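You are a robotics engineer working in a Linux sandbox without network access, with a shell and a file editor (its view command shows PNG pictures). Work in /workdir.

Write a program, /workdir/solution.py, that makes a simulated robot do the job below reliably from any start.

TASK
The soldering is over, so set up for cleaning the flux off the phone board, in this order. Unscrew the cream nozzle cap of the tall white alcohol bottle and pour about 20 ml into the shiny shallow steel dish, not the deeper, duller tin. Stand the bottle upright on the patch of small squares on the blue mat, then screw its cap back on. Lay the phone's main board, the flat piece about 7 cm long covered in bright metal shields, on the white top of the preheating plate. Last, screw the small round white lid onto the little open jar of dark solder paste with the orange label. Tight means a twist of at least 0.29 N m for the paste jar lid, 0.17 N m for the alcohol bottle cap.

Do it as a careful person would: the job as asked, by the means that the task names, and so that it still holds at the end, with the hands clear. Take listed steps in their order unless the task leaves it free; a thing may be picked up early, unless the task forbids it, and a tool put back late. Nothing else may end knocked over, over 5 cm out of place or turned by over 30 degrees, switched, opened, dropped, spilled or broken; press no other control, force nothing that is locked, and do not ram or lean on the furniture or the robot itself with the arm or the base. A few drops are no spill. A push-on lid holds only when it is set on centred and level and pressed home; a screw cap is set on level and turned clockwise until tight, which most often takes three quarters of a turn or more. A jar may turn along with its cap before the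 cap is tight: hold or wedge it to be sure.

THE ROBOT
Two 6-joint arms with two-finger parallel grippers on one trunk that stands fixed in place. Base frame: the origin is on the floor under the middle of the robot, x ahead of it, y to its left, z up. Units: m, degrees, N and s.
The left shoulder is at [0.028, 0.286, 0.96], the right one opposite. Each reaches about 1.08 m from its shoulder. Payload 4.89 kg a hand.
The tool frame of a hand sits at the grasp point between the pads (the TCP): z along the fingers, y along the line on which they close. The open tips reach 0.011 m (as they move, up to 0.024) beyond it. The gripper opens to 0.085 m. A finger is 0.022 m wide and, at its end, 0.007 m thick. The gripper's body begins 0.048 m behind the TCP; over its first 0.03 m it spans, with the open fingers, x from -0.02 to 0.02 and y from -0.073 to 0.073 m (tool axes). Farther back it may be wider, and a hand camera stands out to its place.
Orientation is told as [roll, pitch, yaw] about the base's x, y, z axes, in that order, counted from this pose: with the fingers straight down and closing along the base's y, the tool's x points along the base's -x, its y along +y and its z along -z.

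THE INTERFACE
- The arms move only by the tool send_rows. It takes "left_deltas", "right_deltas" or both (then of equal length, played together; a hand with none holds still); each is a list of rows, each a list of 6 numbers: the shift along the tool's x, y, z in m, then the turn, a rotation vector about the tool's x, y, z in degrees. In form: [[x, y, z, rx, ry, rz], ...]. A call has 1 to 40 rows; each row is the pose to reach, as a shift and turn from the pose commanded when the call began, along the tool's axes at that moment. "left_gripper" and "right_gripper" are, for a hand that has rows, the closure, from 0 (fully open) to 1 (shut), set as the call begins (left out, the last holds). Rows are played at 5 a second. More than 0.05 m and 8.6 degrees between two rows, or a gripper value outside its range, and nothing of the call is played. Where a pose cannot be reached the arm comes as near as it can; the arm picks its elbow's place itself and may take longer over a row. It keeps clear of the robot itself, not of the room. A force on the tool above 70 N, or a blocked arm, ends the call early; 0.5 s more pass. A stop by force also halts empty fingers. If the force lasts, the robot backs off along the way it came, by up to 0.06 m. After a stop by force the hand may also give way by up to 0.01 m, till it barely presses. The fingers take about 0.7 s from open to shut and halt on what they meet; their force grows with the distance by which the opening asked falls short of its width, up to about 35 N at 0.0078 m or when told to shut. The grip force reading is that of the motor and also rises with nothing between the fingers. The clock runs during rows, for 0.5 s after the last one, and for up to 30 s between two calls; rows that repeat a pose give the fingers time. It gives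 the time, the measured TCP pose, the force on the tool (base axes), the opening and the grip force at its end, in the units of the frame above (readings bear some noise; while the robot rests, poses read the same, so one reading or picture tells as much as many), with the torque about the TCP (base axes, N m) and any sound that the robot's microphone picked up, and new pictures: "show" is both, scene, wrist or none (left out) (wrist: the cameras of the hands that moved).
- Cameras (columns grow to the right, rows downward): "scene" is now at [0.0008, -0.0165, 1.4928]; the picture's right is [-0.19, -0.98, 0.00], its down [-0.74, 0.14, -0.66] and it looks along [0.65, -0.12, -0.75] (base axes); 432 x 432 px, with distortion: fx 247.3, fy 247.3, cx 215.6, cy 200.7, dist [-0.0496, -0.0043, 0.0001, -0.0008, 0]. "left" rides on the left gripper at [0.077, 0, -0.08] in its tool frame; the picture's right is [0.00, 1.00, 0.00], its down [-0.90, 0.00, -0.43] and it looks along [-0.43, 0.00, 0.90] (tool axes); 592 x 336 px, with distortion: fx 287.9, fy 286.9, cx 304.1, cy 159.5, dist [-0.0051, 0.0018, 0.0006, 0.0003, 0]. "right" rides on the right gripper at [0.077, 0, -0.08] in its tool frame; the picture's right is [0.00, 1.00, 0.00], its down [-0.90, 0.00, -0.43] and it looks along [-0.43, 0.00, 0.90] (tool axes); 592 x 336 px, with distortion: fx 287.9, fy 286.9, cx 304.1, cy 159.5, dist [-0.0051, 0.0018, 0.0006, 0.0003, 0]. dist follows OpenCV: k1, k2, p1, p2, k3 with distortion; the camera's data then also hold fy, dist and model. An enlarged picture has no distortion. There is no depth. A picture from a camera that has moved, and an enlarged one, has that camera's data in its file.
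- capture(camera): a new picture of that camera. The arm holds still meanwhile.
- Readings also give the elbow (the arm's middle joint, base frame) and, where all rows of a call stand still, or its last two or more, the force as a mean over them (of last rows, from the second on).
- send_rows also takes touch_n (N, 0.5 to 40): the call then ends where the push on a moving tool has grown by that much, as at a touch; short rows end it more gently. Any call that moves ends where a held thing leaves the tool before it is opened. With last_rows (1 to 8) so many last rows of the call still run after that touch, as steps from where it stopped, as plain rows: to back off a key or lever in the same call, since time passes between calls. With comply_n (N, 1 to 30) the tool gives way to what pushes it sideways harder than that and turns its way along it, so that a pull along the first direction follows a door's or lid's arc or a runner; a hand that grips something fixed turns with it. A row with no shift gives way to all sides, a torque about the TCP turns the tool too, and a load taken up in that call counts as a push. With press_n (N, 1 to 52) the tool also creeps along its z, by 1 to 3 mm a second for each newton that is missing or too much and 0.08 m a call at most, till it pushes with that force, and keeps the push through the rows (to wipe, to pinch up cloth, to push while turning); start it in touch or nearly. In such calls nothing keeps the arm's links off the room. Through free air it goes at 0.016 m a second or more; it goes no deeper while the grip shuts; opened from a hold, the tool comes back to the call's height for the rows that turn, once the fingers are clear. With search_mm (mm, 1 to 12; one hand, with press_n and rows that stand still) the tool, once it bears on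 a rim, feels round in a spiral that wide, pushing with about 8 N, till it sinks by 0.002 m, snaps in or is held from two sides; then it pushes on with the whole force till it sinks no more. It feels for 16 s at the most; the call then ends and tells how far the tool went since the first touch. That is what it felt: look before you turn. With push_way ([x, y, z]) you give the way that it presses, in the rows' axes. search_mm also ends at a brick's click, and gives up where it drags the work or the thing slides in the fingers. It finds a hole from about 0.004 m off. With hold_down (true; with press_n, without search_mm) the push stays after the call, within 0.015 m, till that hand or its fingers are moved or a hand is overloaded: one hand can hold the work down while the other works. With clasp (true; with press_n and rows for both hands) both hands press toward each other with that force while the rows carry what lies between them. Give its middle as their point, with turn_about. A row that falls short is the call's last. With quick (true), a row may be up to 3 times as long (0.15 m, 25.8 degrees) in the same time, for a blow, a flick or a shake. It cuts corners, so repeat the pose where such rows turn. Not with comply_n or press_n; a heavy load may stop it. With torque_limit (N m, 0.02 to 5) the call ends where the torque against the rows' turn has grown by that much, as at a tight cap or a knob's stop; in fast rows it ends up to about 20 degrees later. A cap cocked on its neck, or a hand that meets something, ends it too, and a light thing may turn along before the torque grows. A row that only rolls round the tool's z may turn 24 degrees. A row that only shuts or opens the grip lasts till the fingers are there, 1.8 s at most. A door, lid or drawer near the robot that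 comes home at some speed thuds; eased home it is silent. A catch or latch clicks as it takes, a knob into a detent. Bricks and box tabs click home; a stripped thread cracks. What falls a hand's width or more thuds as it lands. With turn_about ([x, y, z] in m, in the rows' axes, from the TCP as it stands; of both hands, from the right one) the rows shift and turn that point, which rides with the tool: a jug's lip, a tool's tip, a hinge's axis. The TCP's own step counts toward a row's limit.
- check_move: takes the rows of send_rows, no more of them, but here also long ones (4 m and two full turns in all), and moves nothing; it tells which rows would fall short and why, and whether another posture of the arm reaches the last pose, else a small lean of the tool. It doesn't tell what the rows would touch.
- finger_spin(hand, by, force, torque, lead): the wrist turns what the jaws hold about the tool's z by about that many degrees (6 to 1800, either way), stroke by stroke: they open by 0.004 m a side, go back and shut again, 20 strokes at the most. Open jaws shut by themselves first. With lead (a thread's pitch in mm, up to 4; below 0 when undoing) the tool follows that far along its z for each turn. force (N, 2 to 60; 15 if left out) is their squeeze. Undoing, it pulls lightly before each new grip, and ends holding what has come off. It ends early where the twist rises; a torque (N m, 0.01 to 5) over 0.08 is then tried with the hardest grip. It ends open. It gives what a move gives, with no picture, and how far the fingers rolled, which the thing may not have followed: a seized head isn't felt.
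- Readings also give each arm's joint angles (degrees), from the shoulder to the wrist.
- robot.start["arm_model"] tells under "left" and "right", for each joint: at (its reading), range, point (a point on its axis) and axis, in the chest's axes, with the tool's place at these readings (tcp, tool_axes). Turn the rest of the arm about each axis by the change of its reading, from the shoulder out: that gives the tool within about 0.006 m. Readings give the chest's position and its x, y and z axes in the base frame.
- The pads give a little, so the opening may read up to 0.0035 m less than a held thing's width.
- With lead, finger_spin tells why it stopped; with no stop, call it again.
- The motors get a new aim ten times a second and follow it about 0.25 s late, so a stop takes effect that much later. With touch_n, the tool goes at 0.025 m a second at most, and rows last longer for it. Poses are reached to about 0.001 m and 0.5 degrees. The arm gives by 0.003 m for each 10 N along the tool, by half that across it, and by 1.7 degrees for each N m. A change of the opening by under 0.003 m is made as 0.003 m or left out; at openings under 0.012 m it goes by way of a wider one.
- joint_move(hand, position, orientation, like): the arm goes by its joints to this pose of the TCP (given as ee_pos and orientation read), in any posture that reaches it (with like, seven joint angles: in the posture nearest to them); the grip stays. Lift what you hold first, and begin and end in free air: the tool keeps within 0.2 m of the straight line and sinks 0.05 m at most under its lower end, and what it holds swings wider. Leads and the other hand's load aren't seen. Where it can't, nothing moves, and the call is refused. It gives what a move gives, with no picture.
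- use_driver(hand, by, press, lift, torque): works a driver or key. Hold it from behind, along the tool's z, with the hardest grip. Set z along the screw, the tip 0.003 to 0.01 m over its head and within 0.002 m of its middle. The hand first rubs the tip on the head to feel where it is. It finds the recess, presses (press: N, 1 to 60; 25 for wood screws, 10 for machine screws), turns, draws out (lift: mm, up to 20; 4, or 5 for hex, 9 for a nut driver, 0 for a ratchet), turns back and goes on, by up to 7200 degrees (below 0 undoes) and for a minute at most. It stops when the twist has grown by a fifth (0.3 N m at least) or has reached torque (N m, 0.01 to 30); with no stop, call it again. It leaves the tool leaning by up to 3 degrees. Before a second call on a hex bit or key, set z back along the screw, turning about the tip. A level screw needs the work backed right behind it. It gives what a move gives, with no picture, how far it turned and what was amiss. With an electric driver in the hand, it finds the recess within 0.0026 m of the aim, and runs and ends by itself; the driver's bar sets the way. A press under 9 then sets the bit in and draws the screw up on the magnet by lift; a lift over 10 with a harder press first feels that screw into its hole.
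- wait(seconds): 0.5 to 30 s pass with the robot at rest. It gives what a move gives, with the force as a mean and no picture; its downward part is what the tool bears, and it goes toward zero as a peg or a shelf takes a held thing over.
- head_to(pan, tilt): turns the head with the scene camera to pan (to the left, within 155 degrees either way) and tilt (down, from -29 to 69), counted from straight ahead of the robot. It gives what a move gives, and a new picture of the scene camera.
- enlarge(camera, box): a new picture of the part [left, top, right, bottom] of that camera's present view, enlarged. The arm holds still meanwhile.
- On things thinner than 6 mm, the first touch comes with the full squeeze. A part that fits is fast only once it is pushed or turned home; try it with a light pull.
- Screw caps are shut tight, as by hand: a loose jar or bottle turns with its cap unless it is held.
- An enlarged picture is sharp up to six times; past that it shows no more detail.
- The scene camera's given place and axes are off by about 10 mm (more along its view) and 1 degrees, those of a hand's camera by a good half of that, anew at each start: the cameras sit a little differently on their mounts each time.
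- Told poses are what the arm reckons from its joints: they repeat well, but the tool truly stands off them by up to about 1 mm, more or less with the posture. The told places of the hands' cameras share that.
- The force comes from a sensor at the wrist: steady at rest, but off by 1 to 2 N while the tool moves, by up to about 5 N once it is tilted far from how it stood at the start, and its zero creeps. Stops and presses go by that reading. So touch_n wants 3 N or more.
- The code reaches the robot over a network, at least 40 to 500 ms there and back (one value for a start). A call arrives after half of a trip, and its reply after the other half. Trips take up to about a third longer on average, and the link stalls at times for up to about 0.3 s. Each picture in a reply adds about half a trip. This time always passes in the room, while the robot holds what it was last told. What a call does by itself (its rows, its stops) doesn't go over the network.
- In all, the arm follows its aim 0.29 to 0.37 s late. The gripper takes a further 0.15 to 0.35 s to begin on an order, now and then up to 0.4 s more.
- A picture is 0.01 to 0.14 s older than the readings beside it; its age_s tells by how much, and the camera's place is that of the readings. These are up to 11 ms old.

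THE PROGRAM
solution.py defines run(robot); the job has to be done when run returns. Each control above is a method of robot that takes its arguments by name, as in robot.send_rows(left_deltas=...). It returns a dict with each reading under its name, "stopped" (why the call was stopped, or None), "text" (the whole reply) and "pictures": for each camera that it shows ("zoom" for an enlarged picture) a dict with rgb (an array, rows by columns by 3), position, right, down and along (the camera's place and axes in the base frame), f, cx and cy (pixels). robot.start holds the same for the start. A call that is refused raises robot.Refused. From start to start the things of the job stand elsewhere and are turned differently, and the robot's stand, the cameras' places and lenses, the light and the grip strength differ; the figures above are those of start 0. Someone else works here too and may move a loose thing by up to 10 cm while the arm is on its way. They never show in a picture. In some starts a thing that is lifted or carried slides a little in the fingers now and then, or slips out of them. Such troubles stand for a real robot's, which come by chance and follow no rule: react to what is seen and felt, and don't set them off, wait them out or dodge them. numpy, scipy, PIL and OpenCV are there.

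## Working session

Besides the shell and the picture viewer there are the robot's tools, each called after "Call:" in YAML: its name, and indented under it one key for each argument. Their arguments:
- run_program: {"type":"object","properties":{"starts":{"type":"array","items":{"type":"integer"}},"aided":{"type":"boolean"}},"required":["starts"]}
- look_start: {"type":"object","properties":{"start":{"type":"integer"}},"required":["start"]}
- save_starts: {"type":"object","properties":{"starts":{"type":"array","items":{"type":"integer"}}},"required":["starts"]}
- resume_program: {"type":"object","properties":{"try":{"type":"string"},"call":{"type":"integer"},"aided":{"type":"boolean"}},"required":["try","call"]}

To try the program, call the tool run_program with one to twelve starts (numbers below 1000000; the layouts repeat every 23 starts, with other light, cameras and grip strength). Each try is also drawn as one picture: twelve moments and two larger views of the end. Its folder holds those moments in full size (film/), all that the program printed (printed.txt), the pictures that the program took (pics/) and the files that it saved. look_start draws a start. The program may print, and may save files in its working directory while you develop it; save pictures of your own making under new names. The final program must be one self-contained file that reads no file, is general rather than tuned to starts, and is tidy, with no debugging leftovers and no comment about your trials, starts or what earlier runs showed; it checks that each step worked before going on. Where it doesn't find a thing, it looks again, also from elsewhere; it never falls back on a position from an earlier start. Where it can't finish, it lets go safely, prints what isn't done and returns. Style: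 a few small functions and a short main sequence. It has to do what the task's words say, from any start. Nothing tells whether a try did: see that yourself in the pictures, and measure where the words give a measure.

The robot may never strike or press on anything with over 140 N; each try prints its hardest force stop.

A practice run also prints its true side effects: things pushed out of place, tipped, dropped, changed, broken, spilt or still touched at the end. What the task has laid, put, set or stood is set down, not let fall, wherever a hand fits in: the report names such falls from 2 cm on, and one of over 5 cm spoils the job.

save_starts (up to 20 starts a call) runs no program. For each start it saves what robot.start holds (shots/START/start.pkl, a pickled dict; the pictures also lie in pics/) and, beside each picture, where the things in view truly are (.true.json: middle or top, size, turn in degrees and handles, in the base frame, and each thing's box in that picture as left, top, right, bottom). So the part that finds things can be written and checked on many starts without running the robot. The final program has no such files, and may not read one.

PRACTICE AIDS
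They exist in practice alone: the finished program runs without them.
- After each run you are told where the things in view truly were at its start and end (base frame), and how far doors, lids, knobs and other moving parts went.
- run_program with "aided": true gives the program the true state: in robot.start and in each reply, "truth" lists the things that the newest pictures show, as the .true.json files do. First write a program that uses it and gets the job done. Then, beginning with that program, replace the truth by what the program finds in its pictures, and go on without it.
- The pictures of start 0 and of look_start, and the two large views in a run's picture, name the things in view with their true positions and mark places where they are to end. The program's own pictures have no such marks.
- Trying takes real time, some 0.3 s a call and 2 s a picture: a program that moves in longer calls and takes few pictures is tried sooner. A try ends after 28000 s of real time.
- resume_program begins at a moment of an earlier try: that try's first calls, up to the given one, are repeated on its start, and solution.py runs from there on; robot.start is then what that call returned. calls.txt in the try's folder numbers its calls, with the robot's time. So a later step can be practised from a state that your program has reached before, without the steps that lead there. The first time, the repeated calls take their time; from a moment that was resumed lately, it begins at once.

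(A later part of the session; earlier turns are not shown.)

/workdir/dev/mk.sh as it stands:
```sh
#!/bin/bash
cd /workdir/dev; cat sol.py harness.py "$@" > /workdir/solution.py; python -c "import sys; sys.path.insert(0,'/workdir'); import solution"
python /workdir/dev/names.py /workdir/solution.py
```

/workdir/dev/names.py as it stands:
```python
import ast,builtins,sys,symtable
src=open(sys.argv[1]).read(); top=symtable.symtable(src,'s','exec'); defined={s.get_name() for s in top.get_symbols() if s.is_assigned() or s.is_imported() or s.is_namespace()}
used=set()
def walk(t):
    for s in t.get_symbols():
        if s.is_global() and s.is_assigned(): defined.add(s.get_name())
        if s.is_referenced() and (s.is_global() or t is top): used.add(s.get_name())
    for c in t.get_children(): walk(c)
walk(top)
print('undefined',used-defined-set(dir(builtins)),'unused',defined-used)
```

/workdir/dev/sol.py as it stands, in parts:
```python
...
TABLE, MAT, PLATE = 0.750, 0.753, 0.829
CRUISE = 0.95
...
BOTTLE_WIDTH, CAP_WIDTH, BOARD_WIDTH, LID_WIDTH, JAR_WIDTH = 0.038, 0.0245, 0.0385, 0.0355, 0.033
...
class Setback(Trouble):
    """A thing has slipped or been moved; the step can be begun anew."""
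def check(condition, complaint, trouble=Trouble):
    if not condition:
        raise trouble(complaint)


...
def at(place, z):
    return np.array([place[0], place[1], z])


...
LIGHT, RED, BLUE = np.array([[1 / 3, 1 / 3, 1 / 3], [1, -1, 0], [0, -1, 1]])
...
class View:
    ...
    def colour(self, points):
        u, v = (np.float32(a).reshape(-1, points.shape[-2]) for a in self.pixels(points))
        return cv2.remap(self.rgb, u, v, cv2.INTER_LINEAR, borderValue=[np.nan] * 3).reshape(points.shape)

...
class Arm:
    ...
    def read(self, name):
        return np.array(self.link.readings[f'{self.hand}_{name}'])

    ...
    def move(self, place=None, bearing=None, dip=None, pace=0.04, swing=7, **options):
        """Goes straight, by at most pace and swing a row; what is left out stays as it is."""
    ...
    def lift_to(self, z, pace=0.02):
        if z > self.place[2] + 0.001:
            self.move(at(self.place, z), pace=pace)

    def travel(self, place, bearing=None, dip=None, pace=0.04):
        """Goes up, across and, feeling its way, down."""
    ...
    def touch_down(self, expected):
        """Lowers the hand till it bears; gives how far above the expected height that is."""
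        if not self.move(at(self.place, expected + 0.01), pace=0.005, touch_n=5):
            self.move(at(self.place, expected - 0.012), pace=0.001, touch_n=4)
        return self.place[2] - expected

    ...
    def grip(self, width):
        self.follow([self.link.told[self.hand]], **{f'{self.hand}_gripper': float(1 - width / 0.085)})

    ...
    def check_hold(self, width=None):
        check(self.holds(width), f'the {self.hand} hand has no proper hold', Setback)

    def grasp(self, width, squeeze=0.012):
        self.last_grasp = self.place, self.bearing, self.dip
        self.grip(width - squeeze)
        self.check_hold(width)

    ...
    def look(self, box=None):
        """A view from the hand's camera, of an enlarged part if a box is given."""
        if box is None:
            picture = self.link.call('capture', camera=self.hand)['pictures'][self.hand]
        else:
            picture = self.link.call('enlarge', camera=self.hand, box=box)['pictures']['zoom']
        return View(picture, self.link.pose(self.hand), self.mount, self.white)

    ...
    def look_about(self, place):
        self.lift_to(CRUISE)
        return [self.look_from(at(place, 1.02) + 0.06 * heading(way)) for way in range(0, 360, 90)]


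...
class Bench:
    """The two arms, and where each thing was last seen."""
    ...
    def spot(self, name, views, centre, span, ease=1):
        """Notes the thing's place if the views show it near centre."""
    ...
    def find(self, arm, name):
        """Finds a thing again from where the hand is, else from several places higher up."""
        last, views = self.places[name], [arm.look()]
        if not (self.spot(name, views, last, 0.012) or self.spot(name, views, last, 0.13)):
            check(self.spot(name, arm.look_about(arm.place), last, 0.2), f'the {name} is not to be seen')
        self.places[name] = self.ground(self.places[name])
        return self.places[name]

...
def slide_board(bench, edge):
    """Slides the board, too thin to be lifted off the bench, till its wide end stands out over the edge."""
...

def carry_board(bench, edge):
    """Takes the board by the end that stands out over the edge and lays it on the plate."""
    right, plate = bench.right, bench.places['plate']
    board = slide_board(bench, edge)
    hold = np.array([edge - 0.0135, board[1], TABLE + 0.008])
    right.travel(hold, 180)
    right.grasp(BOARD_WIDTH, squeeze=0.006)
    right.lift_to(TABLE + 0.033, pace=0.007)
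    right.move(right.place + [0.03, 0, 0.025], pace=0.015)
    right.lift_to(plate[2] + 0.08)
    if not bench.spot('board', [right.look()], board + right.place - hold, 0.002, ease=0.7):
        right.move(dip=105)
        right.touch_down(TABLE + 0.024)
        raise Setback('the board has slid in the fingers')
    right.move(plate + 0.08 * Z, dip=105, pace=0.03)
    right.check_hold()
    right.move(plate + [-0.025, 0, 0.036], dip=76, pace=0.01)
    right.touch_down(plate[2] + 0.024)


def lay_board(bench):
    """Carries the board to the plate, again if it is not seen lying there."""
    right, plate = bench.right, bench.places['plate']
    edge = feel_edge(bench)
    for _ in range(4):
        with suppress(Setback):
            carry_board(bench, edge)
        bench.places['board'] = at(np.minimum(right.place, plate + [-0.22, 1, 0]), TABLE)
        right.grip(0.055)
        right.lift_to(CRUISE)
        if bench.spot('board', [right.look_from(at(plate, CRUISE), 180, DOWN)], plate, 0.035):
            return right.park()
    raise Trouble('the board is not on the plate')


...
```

View /tmp/b.png

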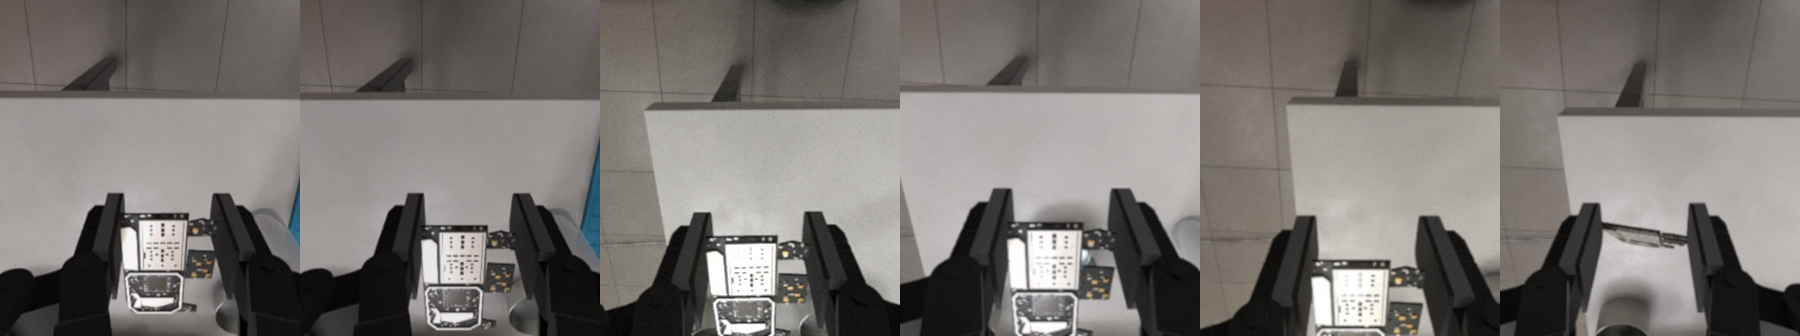

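```bash
cd /workdir/dev && python - <<'E'
s=open('sol.py').read()
a=s[s.index("def carry_board"):s.index("def lay_board")]
b='''def lift_board(arm):
    """Lifts the held board in over the bench; if it has slid in the fingers, it is set down again."""
    def pattern():
        grid = np.array(list(itertools.product(range(-2, 20), range(-16, 17), [-7]))) / 1000
        return np.nan_to_num(arm.look().colour(arm.read('ee_pos') + grid) @ LIGHT)

    before = pattern()
    arm.lift_to(TABLE + 0.033, pace=0.007)
    arm.move(arm.place + [0.045, 0, 0.035], pace=0.015)
    if np.corrcoef(before, pattern())[0, 1] < 0.5:
        arm.move(dip=105)
        arm.touch_down(TABLE + 0.024)
        raise Setback('the board has slid in the fingers')


def carry_board(bench, edge):
    """Takes the board by the end that stands out over the edge and lays it on the plate."""
    right, plate = bench.right, bench.places['plate']
    board = slide_board(bench, edge)
    right.travel(np.array([edge - 0.0135, board[1], TABLE + 0.009]), 180)
    right.grasp(BOARD_WIDTH, squeeze=0.006)
    lift_board(right)
    right.move(at(right.place + 0.08 * X, PLATE + 0.07), dip=105, pace=0.025)
    right.move(plate + 0.07 * Z, pace=0.03)
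    right.check_hold()
    right.move(plate + [-0.025, 0, 0.036], dip=77, pace=0.01)
    right.touch_down(plate[2] + 0.024)


'''
s=s.replace(a,b)
a="check(self.spot(name, arm.look_about(arm.place), last, 0.2), f'the {name} is not to be seen')"
assert a in s
s=s.replace(a,"check(self.spot(name, arm.look_about(arm.place), last, 0.2, ease=0.85), f'the {name} is not to be seen')")
open('sol.py','w').write(s)
E
cat > x14.py <<'E'

# resumed with the slid board in the hand
def _run(robot):
    bench = Bench(robot); right = bench.right
    right.mount = np.array([-0.00177, -0.00438, 0.00055, -0.00147, 0, 0.00196]); right.white = np.array([182.7, 178, 176.1])
    bench.places.update(patch=np.array([.549, .124, MAT]), dish=np.array([.66, -.07, TABLE]), plate=np.array([.803, -.11, PLATE]), bottle=np.array([.593, .11, MAT]))
    bench.turns['board'] = 90
    def _b(): t = [t for t in right.link.readings['truth'] if t['name'] == 'phone main board'][0]; print(right.read('ee_pos'), right.read('finger_force'), t['centre'], t.get('tilt'))
    with suppress(Setback):
        right.move(at(right.place + .025 * X, TABLE + .068), pace=.025); _b()
        right.move(dip=105); _b()
        right.touch_down(TABLE + 0.024); _b()
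    bench.places['board'] = at(right.place, TABLE); right.grip(.055); _b(); right.lift_to(CRUISE)
    lay_board(bench); print('done')
E
./mk.sh x14.py
```

```text
undefined set() unused set()
```

Call:
resume_program:
  try: "048_start195"
  call: 279
  aided: true

```text
start 195: the program ran to its end; ended at 577 s after 64 calls; force stops 0; side effects: none; picture: runs/052_start195/film.png
truly, at the start (base frame, m): alcohol bottle middle [0.498, -0.178, 0.803], turned 121.0 degrees; steel dipping dish middle [0.66, -0.07, 0.764], turned 79.0 degrees; mat screw grid top [0.549, 0.124, 0.753], turned -90.0 degrees; phone main board middle [0.572, -0.192, 0.751], turned 62.0 degrees; preheating plate top top [0.805, -0.11, 0.829], turned -90.0 degrees; solder paste jar middle [0.426, 0.127, 0.769], turned 35.0 degrees; paste jar lid middle [0.52, 0.19, 0.757], turned -90.0 degrees; alcohol bottle cap middle [0.498, -0.178, 0.865], turned 121.0 degrees; phone battery middle [0.567, 0.27, 0.76], turned -91.0 degrees; plastic pry pick middle [0.495, 0.25, 0.753], turned -90.0 degrees; opened phone middle [0.579, 0.268, 0.757], turned -91.0 degrees; scrap tin middle [0.655, -0.21, 0.768], turned -90.0 degrees; scrap shield middle [0.655, -0.224, 0.755], turned 0.0 degrees; stencil case middle [0.462, 0.25, 0.754], turned -90.0 degrees; preheating plate switch middle [0.717, -0.19, 0.775], turned to -0.0 degrees (shut 0.0, open 44.0); marker pen middle [0.653, 0.222, 0.757], turned -1.0 degrees
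truly, at the end (base frame, m): alcohol bottle middle [0.593, 0.11, 0.806], turned 141.0 degrees; steel dipping dish middle [0.66, -0.07, 0.764], turned 79.0 degrees; mat screw grid top [0.549, 0.124, 0.753], turned -90.0 degrees; phone main board middle [0.798, -0.109, 0.83], turned 91.0 degrees; preheating plate top top [0.805, -0.11, 0.829], turned -90.0 degrees; solder paste jar middle [0.426, 0.127, 0.769], turned 35.0 degrees; flux syringe middle [0.512, 0.328, 0.762], turned 118.0 degrees; used wick piece middle [0.501, 0.386, 0.753], turned -90.0 degrees; grey screwdriver middle [0.479, 0.343, 0.761], turned 125.0 degrees; crumpled tissue middle [0.55, 0.44, 0.76]; toothbrush middle [0.475, 0.417, 0.758], turned 129.0 degrees; steel spatula middle [0.558, 0.407, 0.755], turned 128.0 degrees; flux syringe cap middle [0.479, 0.31, 0.762], turned 118.0 degrees; charging board middle [0.577, 0.364, 0.754], turned -90.0 degrees; flex cable middle [0.583, 0.339, 0.755], turned -90.0 degrees; green film scrap middle [0.587, 0.394, 0.753], turned -90.0 degrees
truly, parts that move: preheating plate switch turns from 0 (shut) to 44 (open) degrees: -0 at the start, -0 to -0 on the way, -0 at the end; plate temperature dial turns from 0 (shut) to 270 (open) degrees: 0 at the start, 0 to 0 on the way, 0 at the end
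[ 0.4309 -0.1797  0.8175] 40.0 [0.456, -0.178, 0.78] 43
[ 0.4306 -0.1798  0.818 ] 39.3 [0.465, -0.178, 0.788] 29
[ 0.4305 -0.1802  0.7749] 40.1 [0.468, -0.18, 0.756] 8
[ 0.4305 -0.1802  0.7749] 0.1 [0.467, -0.18, 0.751] 0
done
```

```bash
cd /workdir/dev && python names.py sol.py; awk 'length>120' sol.py | wc -l; cp sol.py sol_053.py; cp sol.py ../solution.py; diff sol_048.py sol.py | grep -c '^[<>]'
```

```text
undefined set() unused {'run'}
0
28
```

Call:
run_program:
  starts: [196,197,198,199,200,201,202,203,204,205,206,207]

```text
start 196: the program ran to its end; ended at 698 s after 392 calls; force stops 0; side effects: none; picture: runs/053_start196/film.png
truly, at the start (base frame, m): alcohol bottle middle [0.45, -0.066, 0.803], turned -95.0 degrees; steel dipping dish middle [0.624, -0.066, 0.764], turned -134.0 degrees; mat screw grid top [0.549, 0.074, 0.753], turned -90.0 degrees; phone main board middle [0.514, -0.24, 0.751], turned 38.0 degrees; preheating plate top top [0.805, -0.16, 0.829], turned -90.0 degrees; solder paste jar middle [0.583, 0.093, 0.768], turned 163.0 degrees; alcohol bottle cap middle [0.45, -0.066, 0.865], turned -95.0 degrees; scrap tin middle [0.655, -0.26, 0.768], turned -90.0 degrees; scrap shield middle [0.643, -0.253, 0.755], turned -120.0 degrees; scrap shield middle [0.655, -0.274, 0.755], turned 0.0 degrees; scrap shield middle [0.667, -0.253, 0.755], turned 120.0 degrees; preheating plate switch middle [0.717, -0.24, 0.775], turned to -0.0 degrees (shut 0.0, open 44.0); marker pen cap middle [0.653, 0.222, 0.757], turned -1.0 degrees; purple screwdriver middle [0.671, 0.203, 0.757], turned 2.0 degrees; tweezers arm middle [0.677, 0.211, 0.757], turned to -0.0 degrees (shut 0.0, open 3.0); vibration motor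 middle [0.631, 0.257, 0.754], turned -90.0 degrees
truly, at the end (base frame, m): alcohol bottle middle [0.493, 0.055, 0.806], turned -94.0 degrees; steel dipping dish middle [0.624, -0.066, 0.764], turned -134.0 degrees; mat screw grid top [0.549, 0.074, 0.753], turned -90.0 degrees; phone main board middle [0.803, -0.16, 0.83], turned 90.0 degrees; preheating plate top top [0.805, -0.16, 0.829], turned -90.0 degrees; solder paste jar middle [0.583, 0.093, 0.768], turned 155.0 degrees; crumpled tissue middle [0.55, 0.39, 0.76]; toothbrush middle [0.475, 0.367, 0.758], turned 129.0 degrees; steel spatula middle [0.558, 0.357, 0.755], turned 128.0 degrees; flux syringe middle [0.512, 0.278, 0.762], turned 118.0 degrees; charging board middle [0.577, 0.314, 0.754], turned -90.0 degrees; grey screwdriver middle [0.479, 0.293, 0.761], turned 125.0 degrees; flux syringe cap middle [0.479, 0.26, 0.762], turned 118.0 degrees; flex cable middle [0.583, 0.289, 0.755], turned -90.0 degrees; board holder middle [0.51, 0.523, 0.769], turned -64.0 degrees; black screwdriver middle [0.594, 0.534, 0.768], turned -174.0 degrees
truly, parts that move: preheating plate switch turns from 0 (shut) to 44 (open) degrees: -0 at the start, -0 to -0 on the way, -0 at the end; tweezers arm turns from 0 (shut) to 3 (open) degrees: -0 at the start, -0 to -0 on the way, -0 at the end; plate temperature dial turns from 0 (shut) to 270 (open) degrees: 0 at the start, 0 to 0 on the way, 0 at the end
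Poured about 19 ml.
Tightened the cap to 0.29 N m.
Tightened the lid to 0.43 N m.
The bench is set up.

start 197: the program ran to its end; ended at 691 s after 415 calls; force stops 0; side effects: none; picture: runs/053_start197/film.png
truly, at the start (base frame, m): alcohol bottle middle [0.527, -0.062, 0.803], turned -173.0 degrees; steel dipping dish middle [0.693, -0.05, 0.764], turned -1.0 degrees; mat screw grid top [0.599, 0.174, 0.753], turned -90.0 degrees; phone main board middle [0.53, 0.013, 0.751], turned -113.0 degrees; preheating plate top top [0.855, -0.06, 0.829], turned -90.0 degrees; solder paste jar middle [0.588, 0.149, 0.768], turned -17.0 degrees; alcohol bottle cap middle [0.527, -0.062, 0.865], turned -173.0 degrees; paste jar lid middle [0.57, 0.24, 0.757], turned -90.0 degrees; plastic pry pick middle [0.545, 0.3, 0.753], turned -90.0 degrees; stencil case middle [0.512, 0.3, 0.754], turned -90.0 degrees; phone battery middle [0.617, 0.32, 0.76], turned -91.0 degrees; flux syringe cap middle [0.529, 0.36, 0.762], turned 118.0 degrees; opened phone middle [0.629, 0.318, 0.757], turned -91.0 degrees; earpiece speaker middle [0.554, 0.348, 0.754], turned -89.0 degrees; flux syringe middle [0.562, 0.378, 0.762], turned 118.0 degrees; grey screwdriver middle [0.529, 0.393, 0.761], turned 125.0 degrees
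truly, at the end (base frame, m): alcohol bottle middle [0.655, 0.155, 0.806], turned -155.0 degrees; steel dipping dish middle [0.693, -0.05, 0.764], turned -1.0 degrees; mat screw grid top [0.599, 0.174, 0.753], turned -90.0 degrees; phone main board middle [0.845, -0.061, 0.83], turned 91.0 degrees; preheating plate top top [0.855, -0.06, 0.829], turned -90.0 degrees; solder paste jar middle [0.586, 0.148, 0.768], turned -55.0 degrees; grey screwdriver middle [0.529, 0.393, 0.761], turned 125.0 degrees; flux syringe middle [0.562, 0.378, 0.762], turned 118.0 degrees; earpiece speaker middle [0.554, 0.348, 0.754], turned -89.0 degrees; toothbrush middle [0.525, 0.467, 0.758], turned 129.0 degrees; stencil case middle [0.512, 0.3, 0.754], turned -90.0 degrees; plastic pry pick middle [0.545, 0.3, 0.753], turned -90.0 degrees; phone battery middle [0.617, 0.32, 0.76], turned -91.0 degrees; flex cable middle [0.633, 0.389, 0.755], turned -90.0 degrees; charging board middle [0.627, 0.414, 0.754], turned -90.0 degrees; opened phone middle [0.629, 0.318, 0.757], turned -91.0 degrees
truly, parts that move: plate temperature dial turns from 0 (shut) to 270 (open) degrees: 0 at the start, 0 to 0 on the way, 0 at the end; preheating plate switch turns from 0 (shut) to 44 (open) degrees: -0 at the start, -0 to -0 on the way, -0 at the end; tweezers arm turns from 0 (shut) to 3 (open) degrees: -0 at the start, -0 to -0 on the way, -0 at the end
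Poured about 19 ml.
Tightened the cap to 0.30 N m.
Tightened the lid to 0.47 N m.
The bench is set up.

start 198: the program ran to its end; ended at 889 s after 499 calls; force stops 0; side effects: paste jar tipped; paste jar was pushed out of place; picture: runs/053_start198/film.png
truly, at the start (base frame, m): alcohol bottle middle [0.382, -0.08, 0.803], turned 175.0 degrees; steel dipping dish middle [0.499, -0.215, 0.764], turned 19.0 degrees; mat screw grid top [0.499, 0.124, 0.753], turned -90.0 degrees; phone main board middle [0.491, -0.118, 0.751], turned -42.0 degrees; preheating plate top top [0.755, -0.11, 0.829], turned -90.0 degrees; solder paste jar middle [0.555, 0.186, 0.768], turned 95.0 degrees; marker pen middle [0.603, 0.222, 0.757], turned -1.0 degrees; marker pen cap middle [0.603, 0.272, 0.757], turned -1.0 degrees; tweezers arm middle [0.627, 0.261, 0.757], turned to -0.0 degrees (shut 0.0, open 3.0); purple screwdriver middle [0.621, 0.253, 0.757], turned 2.0 degrees; tweezers middle [0.627, 0.268, 0.754], turned -177.0 degrees; iron stand middle [0.685, 0.215, 0.772], turned -90.0 degrees; opened phone middle [0.529, 0.268, 0.757], turned -91.0 degrees; phone battery middle [0.517, 0.27, 0.76], turned -91.0 degrees; vibration motor middle [0.581, 0.307, 0.754], turned -90.0 degrees; proximity sensor middle [0.584, 0.337, 0.754], turned -90.0 degrees
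truly, at the end (base frame, m): alcohol bottle middle [0.505, 0.105, 0.806], turned 166.0 degrees; steel dipping dish middle [0.499, -0.215, 0.764], turned 19.0 degrees; mat screw grid top [0.499, 0.124, 0.753], turned -90.0 degrees; phone main board middle [0.75, -0.111, 0.83], turned 91.0 degrees; preheating plate top top [0.755, -0.11, 0.829], turned -90.0 degrees; solder paste jar middle [0.402, 0.169, 0.772], turned -69.0 degrees; charging board middle [0.527, 0.364, 0.754], turned -90.0 degrees; crumpled tissue middle [0.5, 0.44, 0.76]; flux syringe middle [0.462, 0.328, 0.762], turned 118.0 degrees; flex cable middle [0.533, 0.339, 0.755], turned -90.0 degrees; coin motor middle [0.566, 0.355, 0.754], turned -90.0 degrees; proximity sensor middle [0.584, 0.337, 0.754], turned -90.0 degrees; toothbrush middle [0.425, 0.417, 0.758], turned 129.0 degrees; shield plate middle [0.607, 0.403, 0.754], turned -90.0 degrees; solder mask vial middle [0.622, 0.358, 0.759], turned 1.0 degrees; flux syringe cap middle [0.429, 0.31, 0.762], turned 118.0 degrees
truly, parts that move: tweezers arm turns from 0 (shut) to 3 (open) degrees: -0 at the start, -0 to -0 on the way, -0 at the end; preheating plate switch turns from 0 (shut) to 44 (open) degrees: -0 at the start, -0 to -0 on the way, -0 at the end; plate temperature dial turns from 0 (shut) to 270 (open) degrees: 0 at the start, 0 to 0 on the way, 0 at the end; focus knob turns from -300 (shut) to 300 (open) degrees: -0.2 at the start, -0.2 to -0.2 on the way, -0.2 at the end
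Poured about 21 ml.
Tightened the cap to 0.28 N m.
Stopped: the left hand has no proper hold. Not done: hold jar, tighten lid, stand jar

start 199: the program ran to its end; ended at 601 s after 369 calls; force stops 0; side effects: none; picture: runs/053_start199/film.png
truly, at the start (base frame, m): alcohol bottle middle [0.578, -0.015, 0.803], turned -161.0 degrees; steel dipping dish middle [0.663, -0.046, 0.764], turned 110.0 degrees; mat screw grid top [0.549, 0.174, 0.753], turned -90.0 degrees; phone main board middle [0.435, 0.076, 0.751], turned -170.0 degrees; preheating plate top top [0.805, -0.06, 0.829], turned -90.0 degrees; solder paste jar middle [0.542, 0.167, 0.768], turned 31.0 degrees; alcohol bottle cap middle [0.578, -0.015, 0.865], turned -161.0 degrees; tweezers arm middle [0.677, 0.311, 0.757], turned to -0.0 degrees (shut 0.0, open 3.0); purple screwdriver middle [0.671, 0.303, 0.757], turned 2.0 degrees; marker pen cap middle [0.653, 0.322, 0.757], turned -1.0 degrees; solder mask vial middle [0.672, 0.408, 0.759], turned 1.0 degrees; tweezers middle [0.677, 0.318, 0.754], turned -177.0 degrees; boot lead middle [0.669, 0.408, 0.759], turned -91.0 degrees; solder mask vial cap middle [0.672, 0.418, 0.759], turned 1.0 degrees; vibration motor middle [0.631, 0.357, 0.754], turned -90.0 degrees; iron stand middle [0.735, 0.265, 0.772], turned -90.0 degrees
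truly, at the end (base frame, m): alcohol bottle middle [0.609, 0.159, 0.806], turned -146.0 degrees; steel dipping dish middle [0.663, -0.046, 0.764], turned 110.0 degrees; mat screw grid top [0.549, 0.174, 0.753], turned -90.0 degrees; phone main board middle [0.799, -0.061, 0.83], turned 92.0 degrees; preheating plate top top [0.805, -0.06, 0.829], turned -90.0 degrees; solder paste jar middle [0.541, 0.167, 0.768], turned 25.0 degrees; flux syringe middle [0.512, 0.378, 0.762], turned 118.0 degrees; grey screwdriver middle [0.479, 0.393, 0.761], turned 125.0 degrees; earpiece speaker middle [0.504, 0.348, 0.754], turned -89.0 degrees; phone battery middle [0.567, 0.32, 0.76], turned -91.0 degrees; flex cable middle [0.583, 0.389, 0.755], turned -90.0 degrees; opened phone middle [0.579, 0.318, 0.757], turned -91.0 degrees; toothbrush middle [0.475, 0.467, 0.758], turned 129.0 degrees; alcohol bottle cap middle [0.609, 0.159, 0.868], turned -64.0 degrees; plastic pry pick middle [0.495, 0.3, 0.753], turned -90.0 degrees; crumpled tissue middle [0.55, 0.49, 0.76]
truly, parts that move: tweezers arm turns from 0 (shut) to 3 (open) degrees: -0 at the start, -0 to -0 on the way, -0 at the end; plate temperature dial turns from 0 (shut) to 270 (open) degrees: 0 at the start, 0 to 0 on the way, 0 at the end; preheating plate switch turns from 0 (shut) to 44 (open) degrees: -0 at the start, -0 to -0 on the way, -0 at the end
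Poured about 19 ml.
Tightened the cap to 0.31 N m.
Tightened the lid to 0.48 N m.
The bench is set up.

start 200: the program ran to its end; ended at 612 s after 360 calls; force stops 0; side effects: none; picture: runs/053_start200/film.png
truly, at the start (base frame, m): alcohol bottle middle [0.54, 0.014, 0.803], turned -165.0 degrees; steel dipping dish middle [0.62, 0.029, 0.764], turned 76.0 degrees; mat screw grid top [0.549, 0.174, 0.753], turned -90.0 degrees; phone main board middle [0.45, 0.062, 0.751], turned 61.0 degrees; preheating plate top top [0.805, -0.06, 0.829], turned -90.0 degrees; solder paste jar middle [0.593, 0.179, 0.768], turned -56.0 degrees; alcohol bottle cap middle [0.54, 0.014, 0.865], turned -165.0 degrees; scrap tin middle [0.655, -0.16, 0.768], turned -90.0 degrees; scrap shield middle [0.643, -0.153, 0.755], turned -120.0 degrees; scrap shield middle [0.655, -0.174, 0.755], turned 0.0 degrees; scrap shield middle [0.667, -0.153, 0.755], turned 120.0 degrees; plate temperature dial middle [0.72, -0.084, 0.779], turned to 0.0 degrees (shut 0.0, open 270.0); preheating plate switch middle [0.717, -0.14, 0.775], turned to -0.0 degrees (shut 0.0, open 44.0); phone battery middle [0.567, 0.32, 0.76], turned -91.0 degrees; opened phone middle [0.579, 0.318, 0.757], turned -91.0 degrees; vibration motor middle [0.631, 0.357, 0.754], turned -90.0 degrees
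truly, at the end (base frame, m): alcohol bottle middle [0.492, 0.155, 0.806], turned -157.0 degrees; steel dipping dish middle [0.62, 0.029, 0.764], turned 76.0 degrees; mat screw grid top [0.549, 0.174, 0.753], turned -90.0 degrees; phone main board middle [0.802, -0.06, 0.83], turned 90.0 degrees; preheating plate top top [0.805, -0.06, 0.829], turned -90.0 degrees; solder paste jar middle [0.593, 0.179, 0.768], turned -65.0 degrees; flux syringe middle [0.512, 0.378, 0.762], turned 118.0 degrees; flux syringe cap middle [0.479, 0.36, 0.762], turned 118.0 degrees; grey screwdriver middle [0.479, 0.393, 0.761], turned 125.0 degrees; earpiece speaker middle [0.504, 0.348, 0.754], turned -89.0 degrees; alcohol bottle cap middle [0.492, 0.155, 0.868], turned -145.0 degrees; phone battery middle [0.567, 0.32, 0.76], turned -91.0 degrees; flex cable middle [0.583, 0.389, 0.755], turned -90.0 degrees; charging board middle [0.577, 0.414, 0.754], turned -90.0 degrees; opened phone middle [0.579, 0.318, 0.757], turned -91.0 degrees; toothbrush middle [0.475, 0.467, 0.758], turned 129.0 degrees
truly, parts that move: plate temperature dial turns from 0 (shut) to 270 (open) degrees: 0 at the start, 0 to 0 on the way, 0 at the end; preheating plate switch turns from 0 (shut) to 44 (open) degrees: -0 at the start, -0 to -0 on the way, -0 at the end; tweezers arm turns from 0 (shut) to 3 (open) degrees: -0 at the start, -0 to -0 on the way, -0 at the end
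Poured about 20 ml.
Tightened the cap to 0.32 N m.
Tightened the lid to 0.44 N m.
The bench is set up.

start 201: the program ran to its end; ended at 694 s after 393 calls; force stops 0; side effects: none; picture: runs/053_start201/film.png
truly, at the start (base frame, m): alcohol bottle middle [0.42, -0.054, 0.803], turned -41.0 degrees; steel dipping dish middle [0.614, -0.037, 0.764], turned 88.0 degrees; mat screw grid top [0.499, 0.124, 0.753], turned -90.0 degrees; phone main board middle [0.45, -0.13, 0.751], turned 49.0 degrees; preheating plate top top [0.755, -0.11, 0.829], turned -90.0 degrees; solder paste jar middle [0.576, 0.109, 0.768], turned 141.0 degrees; alcohol bottle cap middle [0.42, -0.054, 0.865], turned -41.0 degrees; phone battery middle [0.517, 0.27, 0.76], turned -91.0 degrees; opened phone middle [0.529, 0.268, 0.757], turned -91.0 degrees; marker pen middle [0.603, 0.222, 0.757], turned -1.0 degrees; marker pen cap middle [0.603, 0.272, 0.757], turned -1.0 degrees; purple screwdriver middle [0.621, 0.253, 0.757], turned 2.0 degrees; vibration motor middle [0.581, 0.307, 0.754], turned -90.0 degrees; tweezers arm middle [0.627, 0.261, 0.757], turned to -0.0 degrees (shut 0.0, open 3.0); paste jar lid middle [0.47, 0.19, 0.757], turned -90.0 degrees; tweezers middle [0.627, 0.268, 0.754], turned -177.0 degrees
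truly, at the end (base frame, m): alcohol bottle middle [0.436, 0.105, 0.806], turned -39.0 degrees; steel dipping dish middle [0.614, -0.037, 0.764], turned 88.0 degrees; mat screw grid top [0.499, 0.124, 0.753], turned -90.0 degrees; phone main board middle [0.75, -0.108, 0.83], turned 91.0 degrees; preheating plate top top [0.755, -0.11, 0.829], turned -90.0 degrees; solder paste jar middle [0.576, 0.11, 0.768], turned 124.0 degrees; crumpled tissue middle [0.5, 0.44, 0.76]; flux syringe middle [0.462, 0.328, 0.762], turned 118.0 degrees; flex cable middle [0.533, 0.339, 0.755], turned -90.0 degrees; toothbrush middle [0.425, 0.417, 0.758], turned 129.0 degrees; flux syringe cap middle [0.429, 0.31, 0.762], turned 118.0 degrees; phone battery middle [0.517, 0.27, 0.76], turned -91.0 degrees; grey screwdriver middle [0.429, 0.343, 0.761], turned 125.0 degrees; earpiece speaker middle [0.454, 0.298, 0.754], turned -89.0 degrees; focus knob middle [0.561, 0.674, 0.965], turned to -0.2 degrees (shut -300.0, open 300.0); opened phone middle [0.529, 0.268, 0.757], turned -91.0 degrees
truly, parts that move: tweezers arm turns from 0 (shut) to 3 (open) degrees: -0 at the start, -0 to -0 on the way, -0 at the end; plate temperature dial turns from 0 (shut) to 270 (open) degrees: 0 at the start, 0 to 0 on the way, 0 at the end; preheating plate switch turns from 0 (shut) to 44 (open) degrees: -0 at the start, -0 to -0 on the way, -0 at the end; focus knob turns from -300 (shut) to 300 (open) degrees: -0.2 at the start, -0.2 to -0.2 on the way, -0.2 at the end
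Poured about 20 ml.
Tightened the cap to 0.30 N m.
Tightened the lid to 0.52 N m.
The bench is set up.

start 202: the program ran to its end; ended at 867 s after 391 calls; force stops 0; side effects: none; picture: runs/053_start202/film.png
truly, at the start (base frame, m): alcohol bottle middle [0.405, -0.159, 0.803], turned -44.0 degrees; steel dipping dish middle [0.568, -0.058, 0.764], turned 68.0 degrees; mat screw grid top [0.499, 0.124, 0.753], turned -90.0 degrees; phone main board middle [0.476, -0.023, 0.751], turned 20.0 degrees; preheating plate top top [0.755, -0.11, 0.829], turned -90.0 degrees; solder paste jar middle [0.543, 0.184, 0.768], turned -131.0 degrees; alcohol bottle cap middle [0.405, -0.159, 0.865], turned -44.0 degrees; marker pen middle [0.603, 0.222, 0.757], turned -1.0 degrees; phone battery middle [0.517, 0.27, 0.76], turned -91.0 degrees; opened phone middle [0.529, 0.268, 0.757], turned -91.0 degrees; marker pen cap middle [0.603, 0.272, 0.757], turned -1.0 degrees; purple screwdriver middle [0.621, 0.253, 0.757], turned 2.0 degrees; tweezers arm middle [0.627, 0.261, 0.757], turned to -0.0 degrees (shut 0.0, open 3.0); paste jar lid middle [0.47, 0.19, 0.757], turned -90.0 degrees; tweezers middle [0.627, 0.268, 0.754], turned -177.0 degrees; vibration motor middle [0.581, 0.307, 0.754], turned -90.0 degrees
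truly, at the end (base frame, m): alcohol bottle middle [0.502, 0.107, 0.806], turned -55.0 degrees; steel dipping dish middle [0.568, -0.058, 0.764], turned 68.0 degrees; mat screw grid top [0.499, 0.124, 0.753], turned -90.0 degrees; phone main board middle [0.747, -0.109, 0.83], turned 92.0 degrees; preheating plate top top [0.755, -0.11, 0.829], turned -90.0 degrees; solder paste jar middle [0.543, 0.184, 0.768], turned -129.0 degrees; charging board middle [0.527, 0.364, 0.754], turned -90.0 degrees; crumpled tissue middle [0.5, 0.44, 0.76]; flux syringe middle [0.462, 0.328, 0.762], turned 118.0 degrees; flex cable middle [0.533, 0.339, 0.755], turned -90.0 degrees; shield plate middle [0.607, 0.403, 0.754], turned -90.0 degrees; toothbrush middle [0.425, 0.417, 0.758], turned 129.0 degrees; flux syringe cap middle [0.429, 0.31, 0.762], turned 118.0 degrees; phone battery middle [0.517, 0.27, 0.76], turned -91.0 degrees; loudspeaker module middle [0.596, 0.442, 0.754], turned -90.0 degrees; grey screwdriver middle [0.429, 0.343, 0.761], turned 125.0 degrees
truly, parts that move: tweezers arm turns from 0 (shut) to 3 (open) degrees: -0 at the start, -0 to -0 on the way, -0 at the end; plate temperature dial turns from 0 (shut) to 270 (open) degrees: 0 at the start, 0 to 0 on the way, 0 at the end; preheating plate switch turns from 0 (shut) to 44 (open) degrees: -0 at the start, -0 to -0 on the way, -0 at the end
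Poured about 20 ml.
Tightened the cap to 0.30 N m.
Tightened the lid to 0.47 N m.
The bench is set up.

start 203: the program ran to its end; ended at 740 s after 380 calls; force stops 0; side effects: none; picture: runs/053_start203/film.png
truly, at the start (base frame, m): alcohol bottle middle [0.406, 0.025, 0.803], turned 50.0 degrees; steel dipping dish middle [0.613, 0.021, 0.764], turned 136.0 degrees; mat screw grid top [0.499, 0.124, 0.753], turned -90.0 degrees; phone main board middle [0.485, -0.114, 0.751], turned 39.0 degrees; preheating plate top top [0.755, -0.11, 0.829], turned -90.0 degrees; solder paste jar middle [0.502, 0.135, 0.768], turned 137.0 degrees; marker pen middle [0.603, 0.222, 0.757], turned -1.0 degrees; tweezers arm middle [0.627, 0.261, 0.757], turned to -0.0 degrees (shut 0.0, open 3.0); marker pen cap middle [0.603, 0.272, 0.757], turned -1.0 degrees; purple screwdriver middle [0.621, 0.253, 0.757], turned 2.0 degrees; tweezers middle [0.627, 0.268, 0.754], turned -177.0 degrees; iron stand middle [0.685, 0.215, 0.772], turned -90.0 degrees; opened phone middle [0.529, 0.268, 0.757], turned -91.0 degrees; phone battery middle [0.517, 0.27, 0.76], turned -91.0 degrees; vibration motor middle [0.581, 0.307, 0.754], turned -90.0 degrees; proximity sensor middle [0.584, 0.337, 0.754], turned -90.0 degrees
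truly, at the end (base frame, m): alcohol bottle middle [0.441, 0.103, 0.806], turned 44.0 degrees; steel dipping dish middle [0.613, 0.021, 0.764], turned 136.0 degrees; mat screw grid top [0.499, 0.124, 0.753], turned -90.0 degrees; phone main board middle [0.751, -0.112, 0.83], turned 92.0 degrees; preheating plate top top [0.755, -0.11, 0.829], turned -90.0 degrees; solder paste jar middle [0.503, 0.136, 0.768], turned 145.0 degrees; crumpled tissue middle [0.5, 0.44, 0.76]; flux syringe middle [0.462, 0.328, 0.762], turned 118.0 degrees; flex cable middle [0.533, 0.339, 0.755], turned -90.0 degrees; toothbrush middle [0.425, 0.417, 0.758], turned 129.0 degrees; flux syringe cap middle [0.429, 0.31, 0.762], turned 118.0 degrees; phone battery middle [0.517, 0.27, 0.76], turned -91.0 degrees; grey screwdriver middle [0.429, 0.343, 0.761], turned 125.0 degrees; earpiece speaker middle [0.454, 0.298, 0.754], turned -89.0 degrees; focus knob middle [0.561, 0.674, 0.965], turned to -0.2 degrees (shut -300.0, open 300.0); opened phone middle [0.529, 0.268, 0.757], turned -91.0 degrees
truly, parts that move: tweezers arm turns from 0 (shut) to 3 (open) degrees: -0 at the start, -0 to -0 on the way, -0 at the end; plate temperature dial turns from 0 (shut) to 270 (open) degrees: 0 at the start, 0 to 0 on the way, 0 at the end; preheating plate switch turns from 0 (shut) to 44 (open) degrees: -0 at the start, -0 to -0 on the way, -0 at the end; focus knob turns from -300 (shut) to 300 (open) degrees: -0.2 at the start, -0.2 to -0.2 on the way, -0.2 at the end
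Poured about 17 ml.
Tightened the cap to 0.30 N m.
Tightened the lid to 0.45 N m.
The bench is set up.

start 204: the program ran to its end; ended at 636 s after 384 calls; force stops 0; side effects: none; picture: runs/053_start204/film.png
truly, at the start (base frame, m): alcohol bottle middle [0.495, 0.069, 0.803], turned -172.0 degrees; steel dipping dish middle [0.617, 0.03, 0.764], turned -141.0 degrees; mat screw grid top [0.549, 0.174, 0.753], turned -90.0 degrees; phone main board middle [0.5, -0.143, 0.751], turned -58.0 degrees; preheating plate top top [0.805, -0.06, 0.829], turned -90.0 degrees; solder paste jar middle [0.436, 0.146, 0.768], turned -5.0 degrees; flux syringe cap middle [0.479, 0.36, 0.762], turned 118.0 degrees; phone battery middle [0.567, 0.32, 0.76], turned -91.0 degrees; flux syringe middle [0.512, 0.378, 0.762], turned 118.0 degrees; plastic pry pick middle [0.495, 0.3, 0.753], turned -90.0 degrees; earpiece speaker middle [0.504, 0.348, 0.754], turned -89.0 degrees; opened phone middle [0.579, 0.318, 0.757], turned -91.0 degrees; grey screwdriver middle [0.478, 0.393, 0.761], turned 125.0 degrees; paste jar lid middle [0.52, 0.24, 0.757], turned -90.0 degrees; stencil case middle [0.462, 0.3, 0.754], turned -90.0 degrees; alcohol bottle cap middle [0.495, 0.069, 0.865], turned -172.0 degrees
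truly, at the end (base frame, m): alcohol bottle middle [0.588, 0.155, 0.806], turned -165.0 degrees; steel dipping dish middle [0.617, 0.03, 0.764], turned -141.0 degrees; mat screw grid top [0.549, 0.174, 0.753], turned -90.0 degrees; phone main board middle [0.805, -0.064, 0.83], turned 91.0 degrees; preheating plate top top [0.805, -0.06, 0.829], turned -90.0 degrees; solder paste jar middle [0.436, 0.146, 0.768], turned -8.0 degrees; flux syringe middle [0.512, 0.378, 0.762], turned 118.0 degrees; flux syringe cap middle [0.479, 0.36, 0.762], turned 118.0 degrees; grey screwdriver middle [0.478, 0.393, 0.761], turned 125.0 degrees; earpiece speaker middle [0.504, 0.348, 0.754], turned -89.0 degrees; phone battery middle [0.567, 0.32, 0.76], turned -91.0 degrees; flex cable middle [0.583, 0.389, 0.755], turned -90.0 degrees; used wick piece middle [0.501, 0.436, 0.753], turned -90.0 degrees; alcohol bottle cap middle [0.588, 0.155, 0.868], turned -71.0 degrees; charging board middle [0.577, 0.414, 0.754], turned -90.0 degrees; steel spatula middle [0.558, 0.457, 0.755], turned 128.0 degrees
truly, parts that move: plate temperature dial turns from 0 (shut) to 270 (open) degrees: 0 at the start, 0 to 0 on the way, 0 at the end; preheating plate switch turns from 0 (shut) to 44 (open) degrees: -0 at the start, -0 to -0 on the way, -0 at the end; tweezers arm turns from 0 (shut) to 3 (open) degrees: -0 at the start, -0 to -0 on the way, -0 at the end
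Poured about 19 ml.
Tightened the cap to 0.28 N m.
Tightened the lid to 0.41 N m.
The bench is set up.

start 205: the program ran to its end; ended at 457 s after 266 calls; force stops 0; side effects: none; picture: runs/053_start205/film.png
truly, at the start (base frame, m): alcohol bottle middle [0.519, -0.133, 0.803], turned -39.0 degrees; steel dipping dish middle [0.68, 0.01, 0.764], turned -10.0 degrees; mat screw grid top [0.599, 0.174, 0.753], turned -90.0 degrees; phone main board middle [0.585, -0.137, 0.751], turned 166.0 degrees; preheating plate top top [0.855, -0.06, 0.829], turned -90.0 degrees; solder paste jar middle [0.654, 0.229, 0.768], turned -141.0 degrees; alcohol bottle cap middle [0.519, -0.133, 0.865], turned -39.0 degrees; paste jar lid middle [0.57, 0.24, 0.757], turned -90.0 degrees; plastic pry pick middle [0.545, 0.3, 0.753], turned -90.0 degrees; stencil case middle [0.512, 0.3, 0.754], turned -90.0 degrees; phone battery middle [0.617, 0.32, 0.76], turned -91.0 degrees; opened phone middle [0.629, 0.318, 0.757], turned -91.0 degrees; earpiece speaker middle [0.554, 0.348, 0.754], turned -89.0 degrees; marker pen middle [0.703, 0.272, 0.757], turned -1.0 degrees; flux syringe cap middle [0.529, 0.36, 0.762], turned 118.0 degrees; flux syringe middle [0.562, 0.378, 0.762], turned 118.0 degrees
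truly, at the end (base frame, m): alcohol bottle middle [0.603, 0.16, 0.806], turned -15.0 degrees; steel dipping dish middle [0.68, 0.01, 0.764], turned -10.0 degrees; mat screw grid top [0.599, 0.174, 0.753], turned -90.0 degrees; phone main board middle [0.846, -0.061, 0.83], turned 92.0 degrees; preheating plate top top [0.855, -0.06, 0.829], turned -90.0 degrees; solder paste jar middle [0.654, 0.229, 0.768], turned -141.0 degrees; preheating plate middle [0.854, -0.06, 0.789], turned -90.0 degrees; plate temperature dial middle [0.77, -0.084, 0.779], turned to 0.0 degrees (shut 0.0, open 270.0); preheating plate switch middle [0.767, -0.14, 0.775], turned to -0.0 degrees (shut 0.0, open 44.0); scrap shield middle [0.717, -0.153, 0.755], turned 120.0 degrees; scrap tin middle [0.705, -0.16, 0.768], turned -90.0 degrees; scrap shield middle [0.693, -0.153, 0.755], turned -120.0 degrees; preheating plate cord middle [0.831, 0.106, 0.766]; scrap shield middle [0.705, -0.174, 0.755], turned 0.0 degrees; preheating plate plug middle [0.925, 0.14, 0.792], turned -90.0 degrees; grey screwdriver middle [0.529, 0.393, 0.761], turned 125.0 degrees
truly, parts that move: plate temperature dial turns from 0 (shut) to 270 (open) degrees: 0 at the start, 0 to 0 on the way, 0 at the end; preheating plate switch turns from 0 (shut) to 44 (open) degrees: -0 at the start, -0 to -0 on the way, -0 at the end; tweezers arm turns from 0 (shut) to 3 (open) degrees: -0 at the start, -0 to -0 on the way, -0 at the end
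Poured about 19 ml.
Tightened the cap to 0.30 N m.
Stopped: the right arm fell short. Not done: lay board, start lid, hold jar, tighten lid, stand jar

start 206: the program ran to its end; ended at 657 s after 383 calls; force stops 0; side effects: none; picture: runs/053_start206/film.png
truly, at the start (base frame, m): alcohol bottle middle [0.461, -0.159, 0.803], turned 68.0 degrees; steel dipping dish middle [0.641, 0.016, 0.764], turned -156.0 degrees; mat screw grid top [0.549, 0.124, 0.753], turned -90.0 degrees; phone main board middle [0.452, -0.003, 0.751], turned -152.0 degrees; preheating plate top top [0.805, -0.11, 0.829], turned -90.0 degrees; solder paste jar middle [0.617, 0.123, 0.768], turned -82.0 degrees; alcohol bottle cap middle [0.461, -0.159, 0.865], turned 68.0 degrees; paste jar lid middle [0.52, 0.19, 0.757], turned -90.0 degrees; plastic pry pick middle [0.495, 0.25, 0.753], turned -90.0 degrees; phone battery middle [0.567, 0.27, 0.76], turned -91.0 degrees; stencil case middle [0.462, 0.25, 0.754], turned -90.0 degrees; flux syringe cap middle [0.479, 0.31, 0.762], turned 118.0 degrees; earpiece speaker middle [0.504, 0.298, 0.754], turned -89.0 degrees; opened phone middle [0.579, 0.268, 0.757], turned -91.0 degrees; flux syringe middle [0.512, 0.328, 0.762], turned 118.0 degrees; grey screwdriver middle [0.479, 0.343, 0.761], turned 125.0 degrees
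truly, at the end (base frame, m): alcohol bottle middle [0.493, 0.103, 0.806], turned 72.0 degrees; steel dipping dish middle [0.641, 0.016, 0.764], turned -156.0 degrees; mat screw grid top [0.549, 0.124, 0.753], turned -90.0 degrees; phone main board middle [0.798, -0.109, 0.83], turned 92.0 degrees; preheating plate top top [0.805, -0.11, 0.829], turned -90.0 degrees; solder paste jar middle [0.614, 0.126, 0.768], turned -107.0 degrees; flux syringe middle [0.512, 0.328, 0.762], turned 118.0 degrees; grey screwdriver middle [0.479, 0.343, 0.761], turned 125.0 degrees; toothbrush middle [0.475, 0.417, 0.758], turned 129.0 degrees; crumpled tissue middle [0.55, 0.44, 0.76]; flux syringe cap middle [0.479, 0.31, 0.762], turned 118.0 degrees; flex cable middle [0.583, 0.339, 0.755], turned -90.0 degrees; earpiece speaker middle [0.504, 0.298, 0.754], turned -89.0 degrees; phone battery middle [0.567, 0.27, 0.76], turned -91.0 degrees; opened phone middle [0.579, 0.268, 0.757], turned -91.0 degrees; vibration motor middle [0.631, 0.307, 0.754], turned -90.0 degrees
truly, parts that move: plate temperature dial turns from 0 (shut) to 270 (open) degrees: 0 at the start, 0 to 0 on the way, 0 at the end; preheating plate switch turns from 0 (shut) to 44 (open) degrees: -0 at the start, -0 to -0 on the way, -0 at the end; tweezers arm turns from 0 (shut) to 3 (open) degrees: -0 at the start, -0 to -0 on the way, -0 at the end; focus knob turns from -300 (shut) to 300 (open) degrees: -0.2 at the start, -0.2 to -0.2 on the way, -0.2 at the end
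Poured about 19 ml.
Tightened the cap to 0.31 N m.
Tightened the lid to 0.45 N m.
The bench is set up.

start 207: the program ran to its end; ended at 742 s after 434 calls; force stops 0; side effects: none; picture: runs/053_start207/film.png
truly, at the start (base frame, m): alcohol bottle middle [0.468, -0.113, 0.803], turned 81.0 degrees; steel dipping dish middle [0.625, -0.109, 0.764], turned -157.0 degrees; mat screw grid top [0.549, 0.074, 0.753], turned -90.0 degrees; phone main board middle [0.57, -0.258, 0.751], turned -22.0 degrees; preheating plate top top [0.805, -0.16, 0.829], turned -90.0 degrees; solder paste jar middle [0.532, 0.082, 0.768], turned -82.0 degrees; scrap tin middle [0.655, -0.26, 0.768], turned -90.0 degrees; scrap shield middle [0.655, -0.274, 0.755], turned 0.0 degrees; preheating plate switch middle [0.717, -0.24, 0.775], turned to -0.0 degrees (shut 0.0, open 44.0); scrap shield middle [0.643, -0.253, 0.755], turned -120.0 degrees; scrap shield middle [0.667, -0.253, 0.755], turned 120.0 degrees; paste jar lid middle [0.52, 0.14, 0.757], turned -90.0 degrees; phone battery middle [0.567, 0.22, 0.76], turned -91.0 degrees; opened phone middle [0.579, 0.218, 0.757], turned -91.0 degrees; plastic pry pick middle [0.495, 0.2, 0.753], turned -90.0 degrees; alcohol bottle cap middle [0.468, -0.113, 0.865], turned 81.0 degrees
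truly, at the end (base frame, m): alcohol bottle middle [0.604, 0.053, 0.806], turned 87.0 degrees; steel dipping dish middle [0.625, -0.109, 0.764], turned -157.0 degrees; mat screw grid top [0.549, 0.074, 0.753], turned -90.0 degrees; phone main board middle [0.791, -0.161, 0.83], turned 91.0 degrees; preheating plate top top [0.805, -0.16, 0.829], turned -90.0 degrees; solder paste jar middle [0.532, 0.082, 0.768], turned -158.0 degrees; focus knob middle [0.611, 0.624, 0.965], turned to -0.2 degrees (shut -300.0, open 300.0); crumpled tissue middle [0.55, 0.39, 0.76]; toothbrush middle [0.475, 0.367, 0.758], turned 129.0 degrees; flux syringe middle [0.512, 0.278, 0.762], turned 118.0 degrees; charging board middle [0.577, 0.314, 0.754], turned -90.0 degrees; grey screwdriver middle [0.478, 0.293, 0.761], turned 125.0 degrees; zoom knob middle [0.472, 0.677, 0.997], turned to 0.0 degrees (shut 0.0, open 270.0); flex cable middle [0.583, 0.289, 0.755], turned -90.0 degrees; board holder middle [0.51, 0.523, 0.769], turned -64.0 degrees; black screwdriver middle [0.594, 0.535, 0.768], turned -174.0 degrees
truly, parts that move: preheating plate switch turns from 0 (shut) to 44 (open) degrees: -0 at the start, -0 to -0 on the way, -0 at the end; focus knob turns from -300 (shut) to 300 (open) degrees: -0.2 at the start, -0.2 to -0.2 on the way, -0.2 at the end; tweezers arm turns from 0 (shut) to 3 (open) degrees: -0 at the start, -0 to -0 on the way, -0 at the end; zoom knob turns from 0 (shut) to 270 (open) degrees: 0 at the start, 0 to 0 on the way, 0 at the end; plate temperature dial turns from 0 (shut) to 270 (open) degrees: 0 at the start, 0 to 0 on the way, 0 at the end
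Poured about 20 ml.
Tightened the cap to 0.28 N m.
Tightened the lid to 0.43 N m.
The bench is set up.
```

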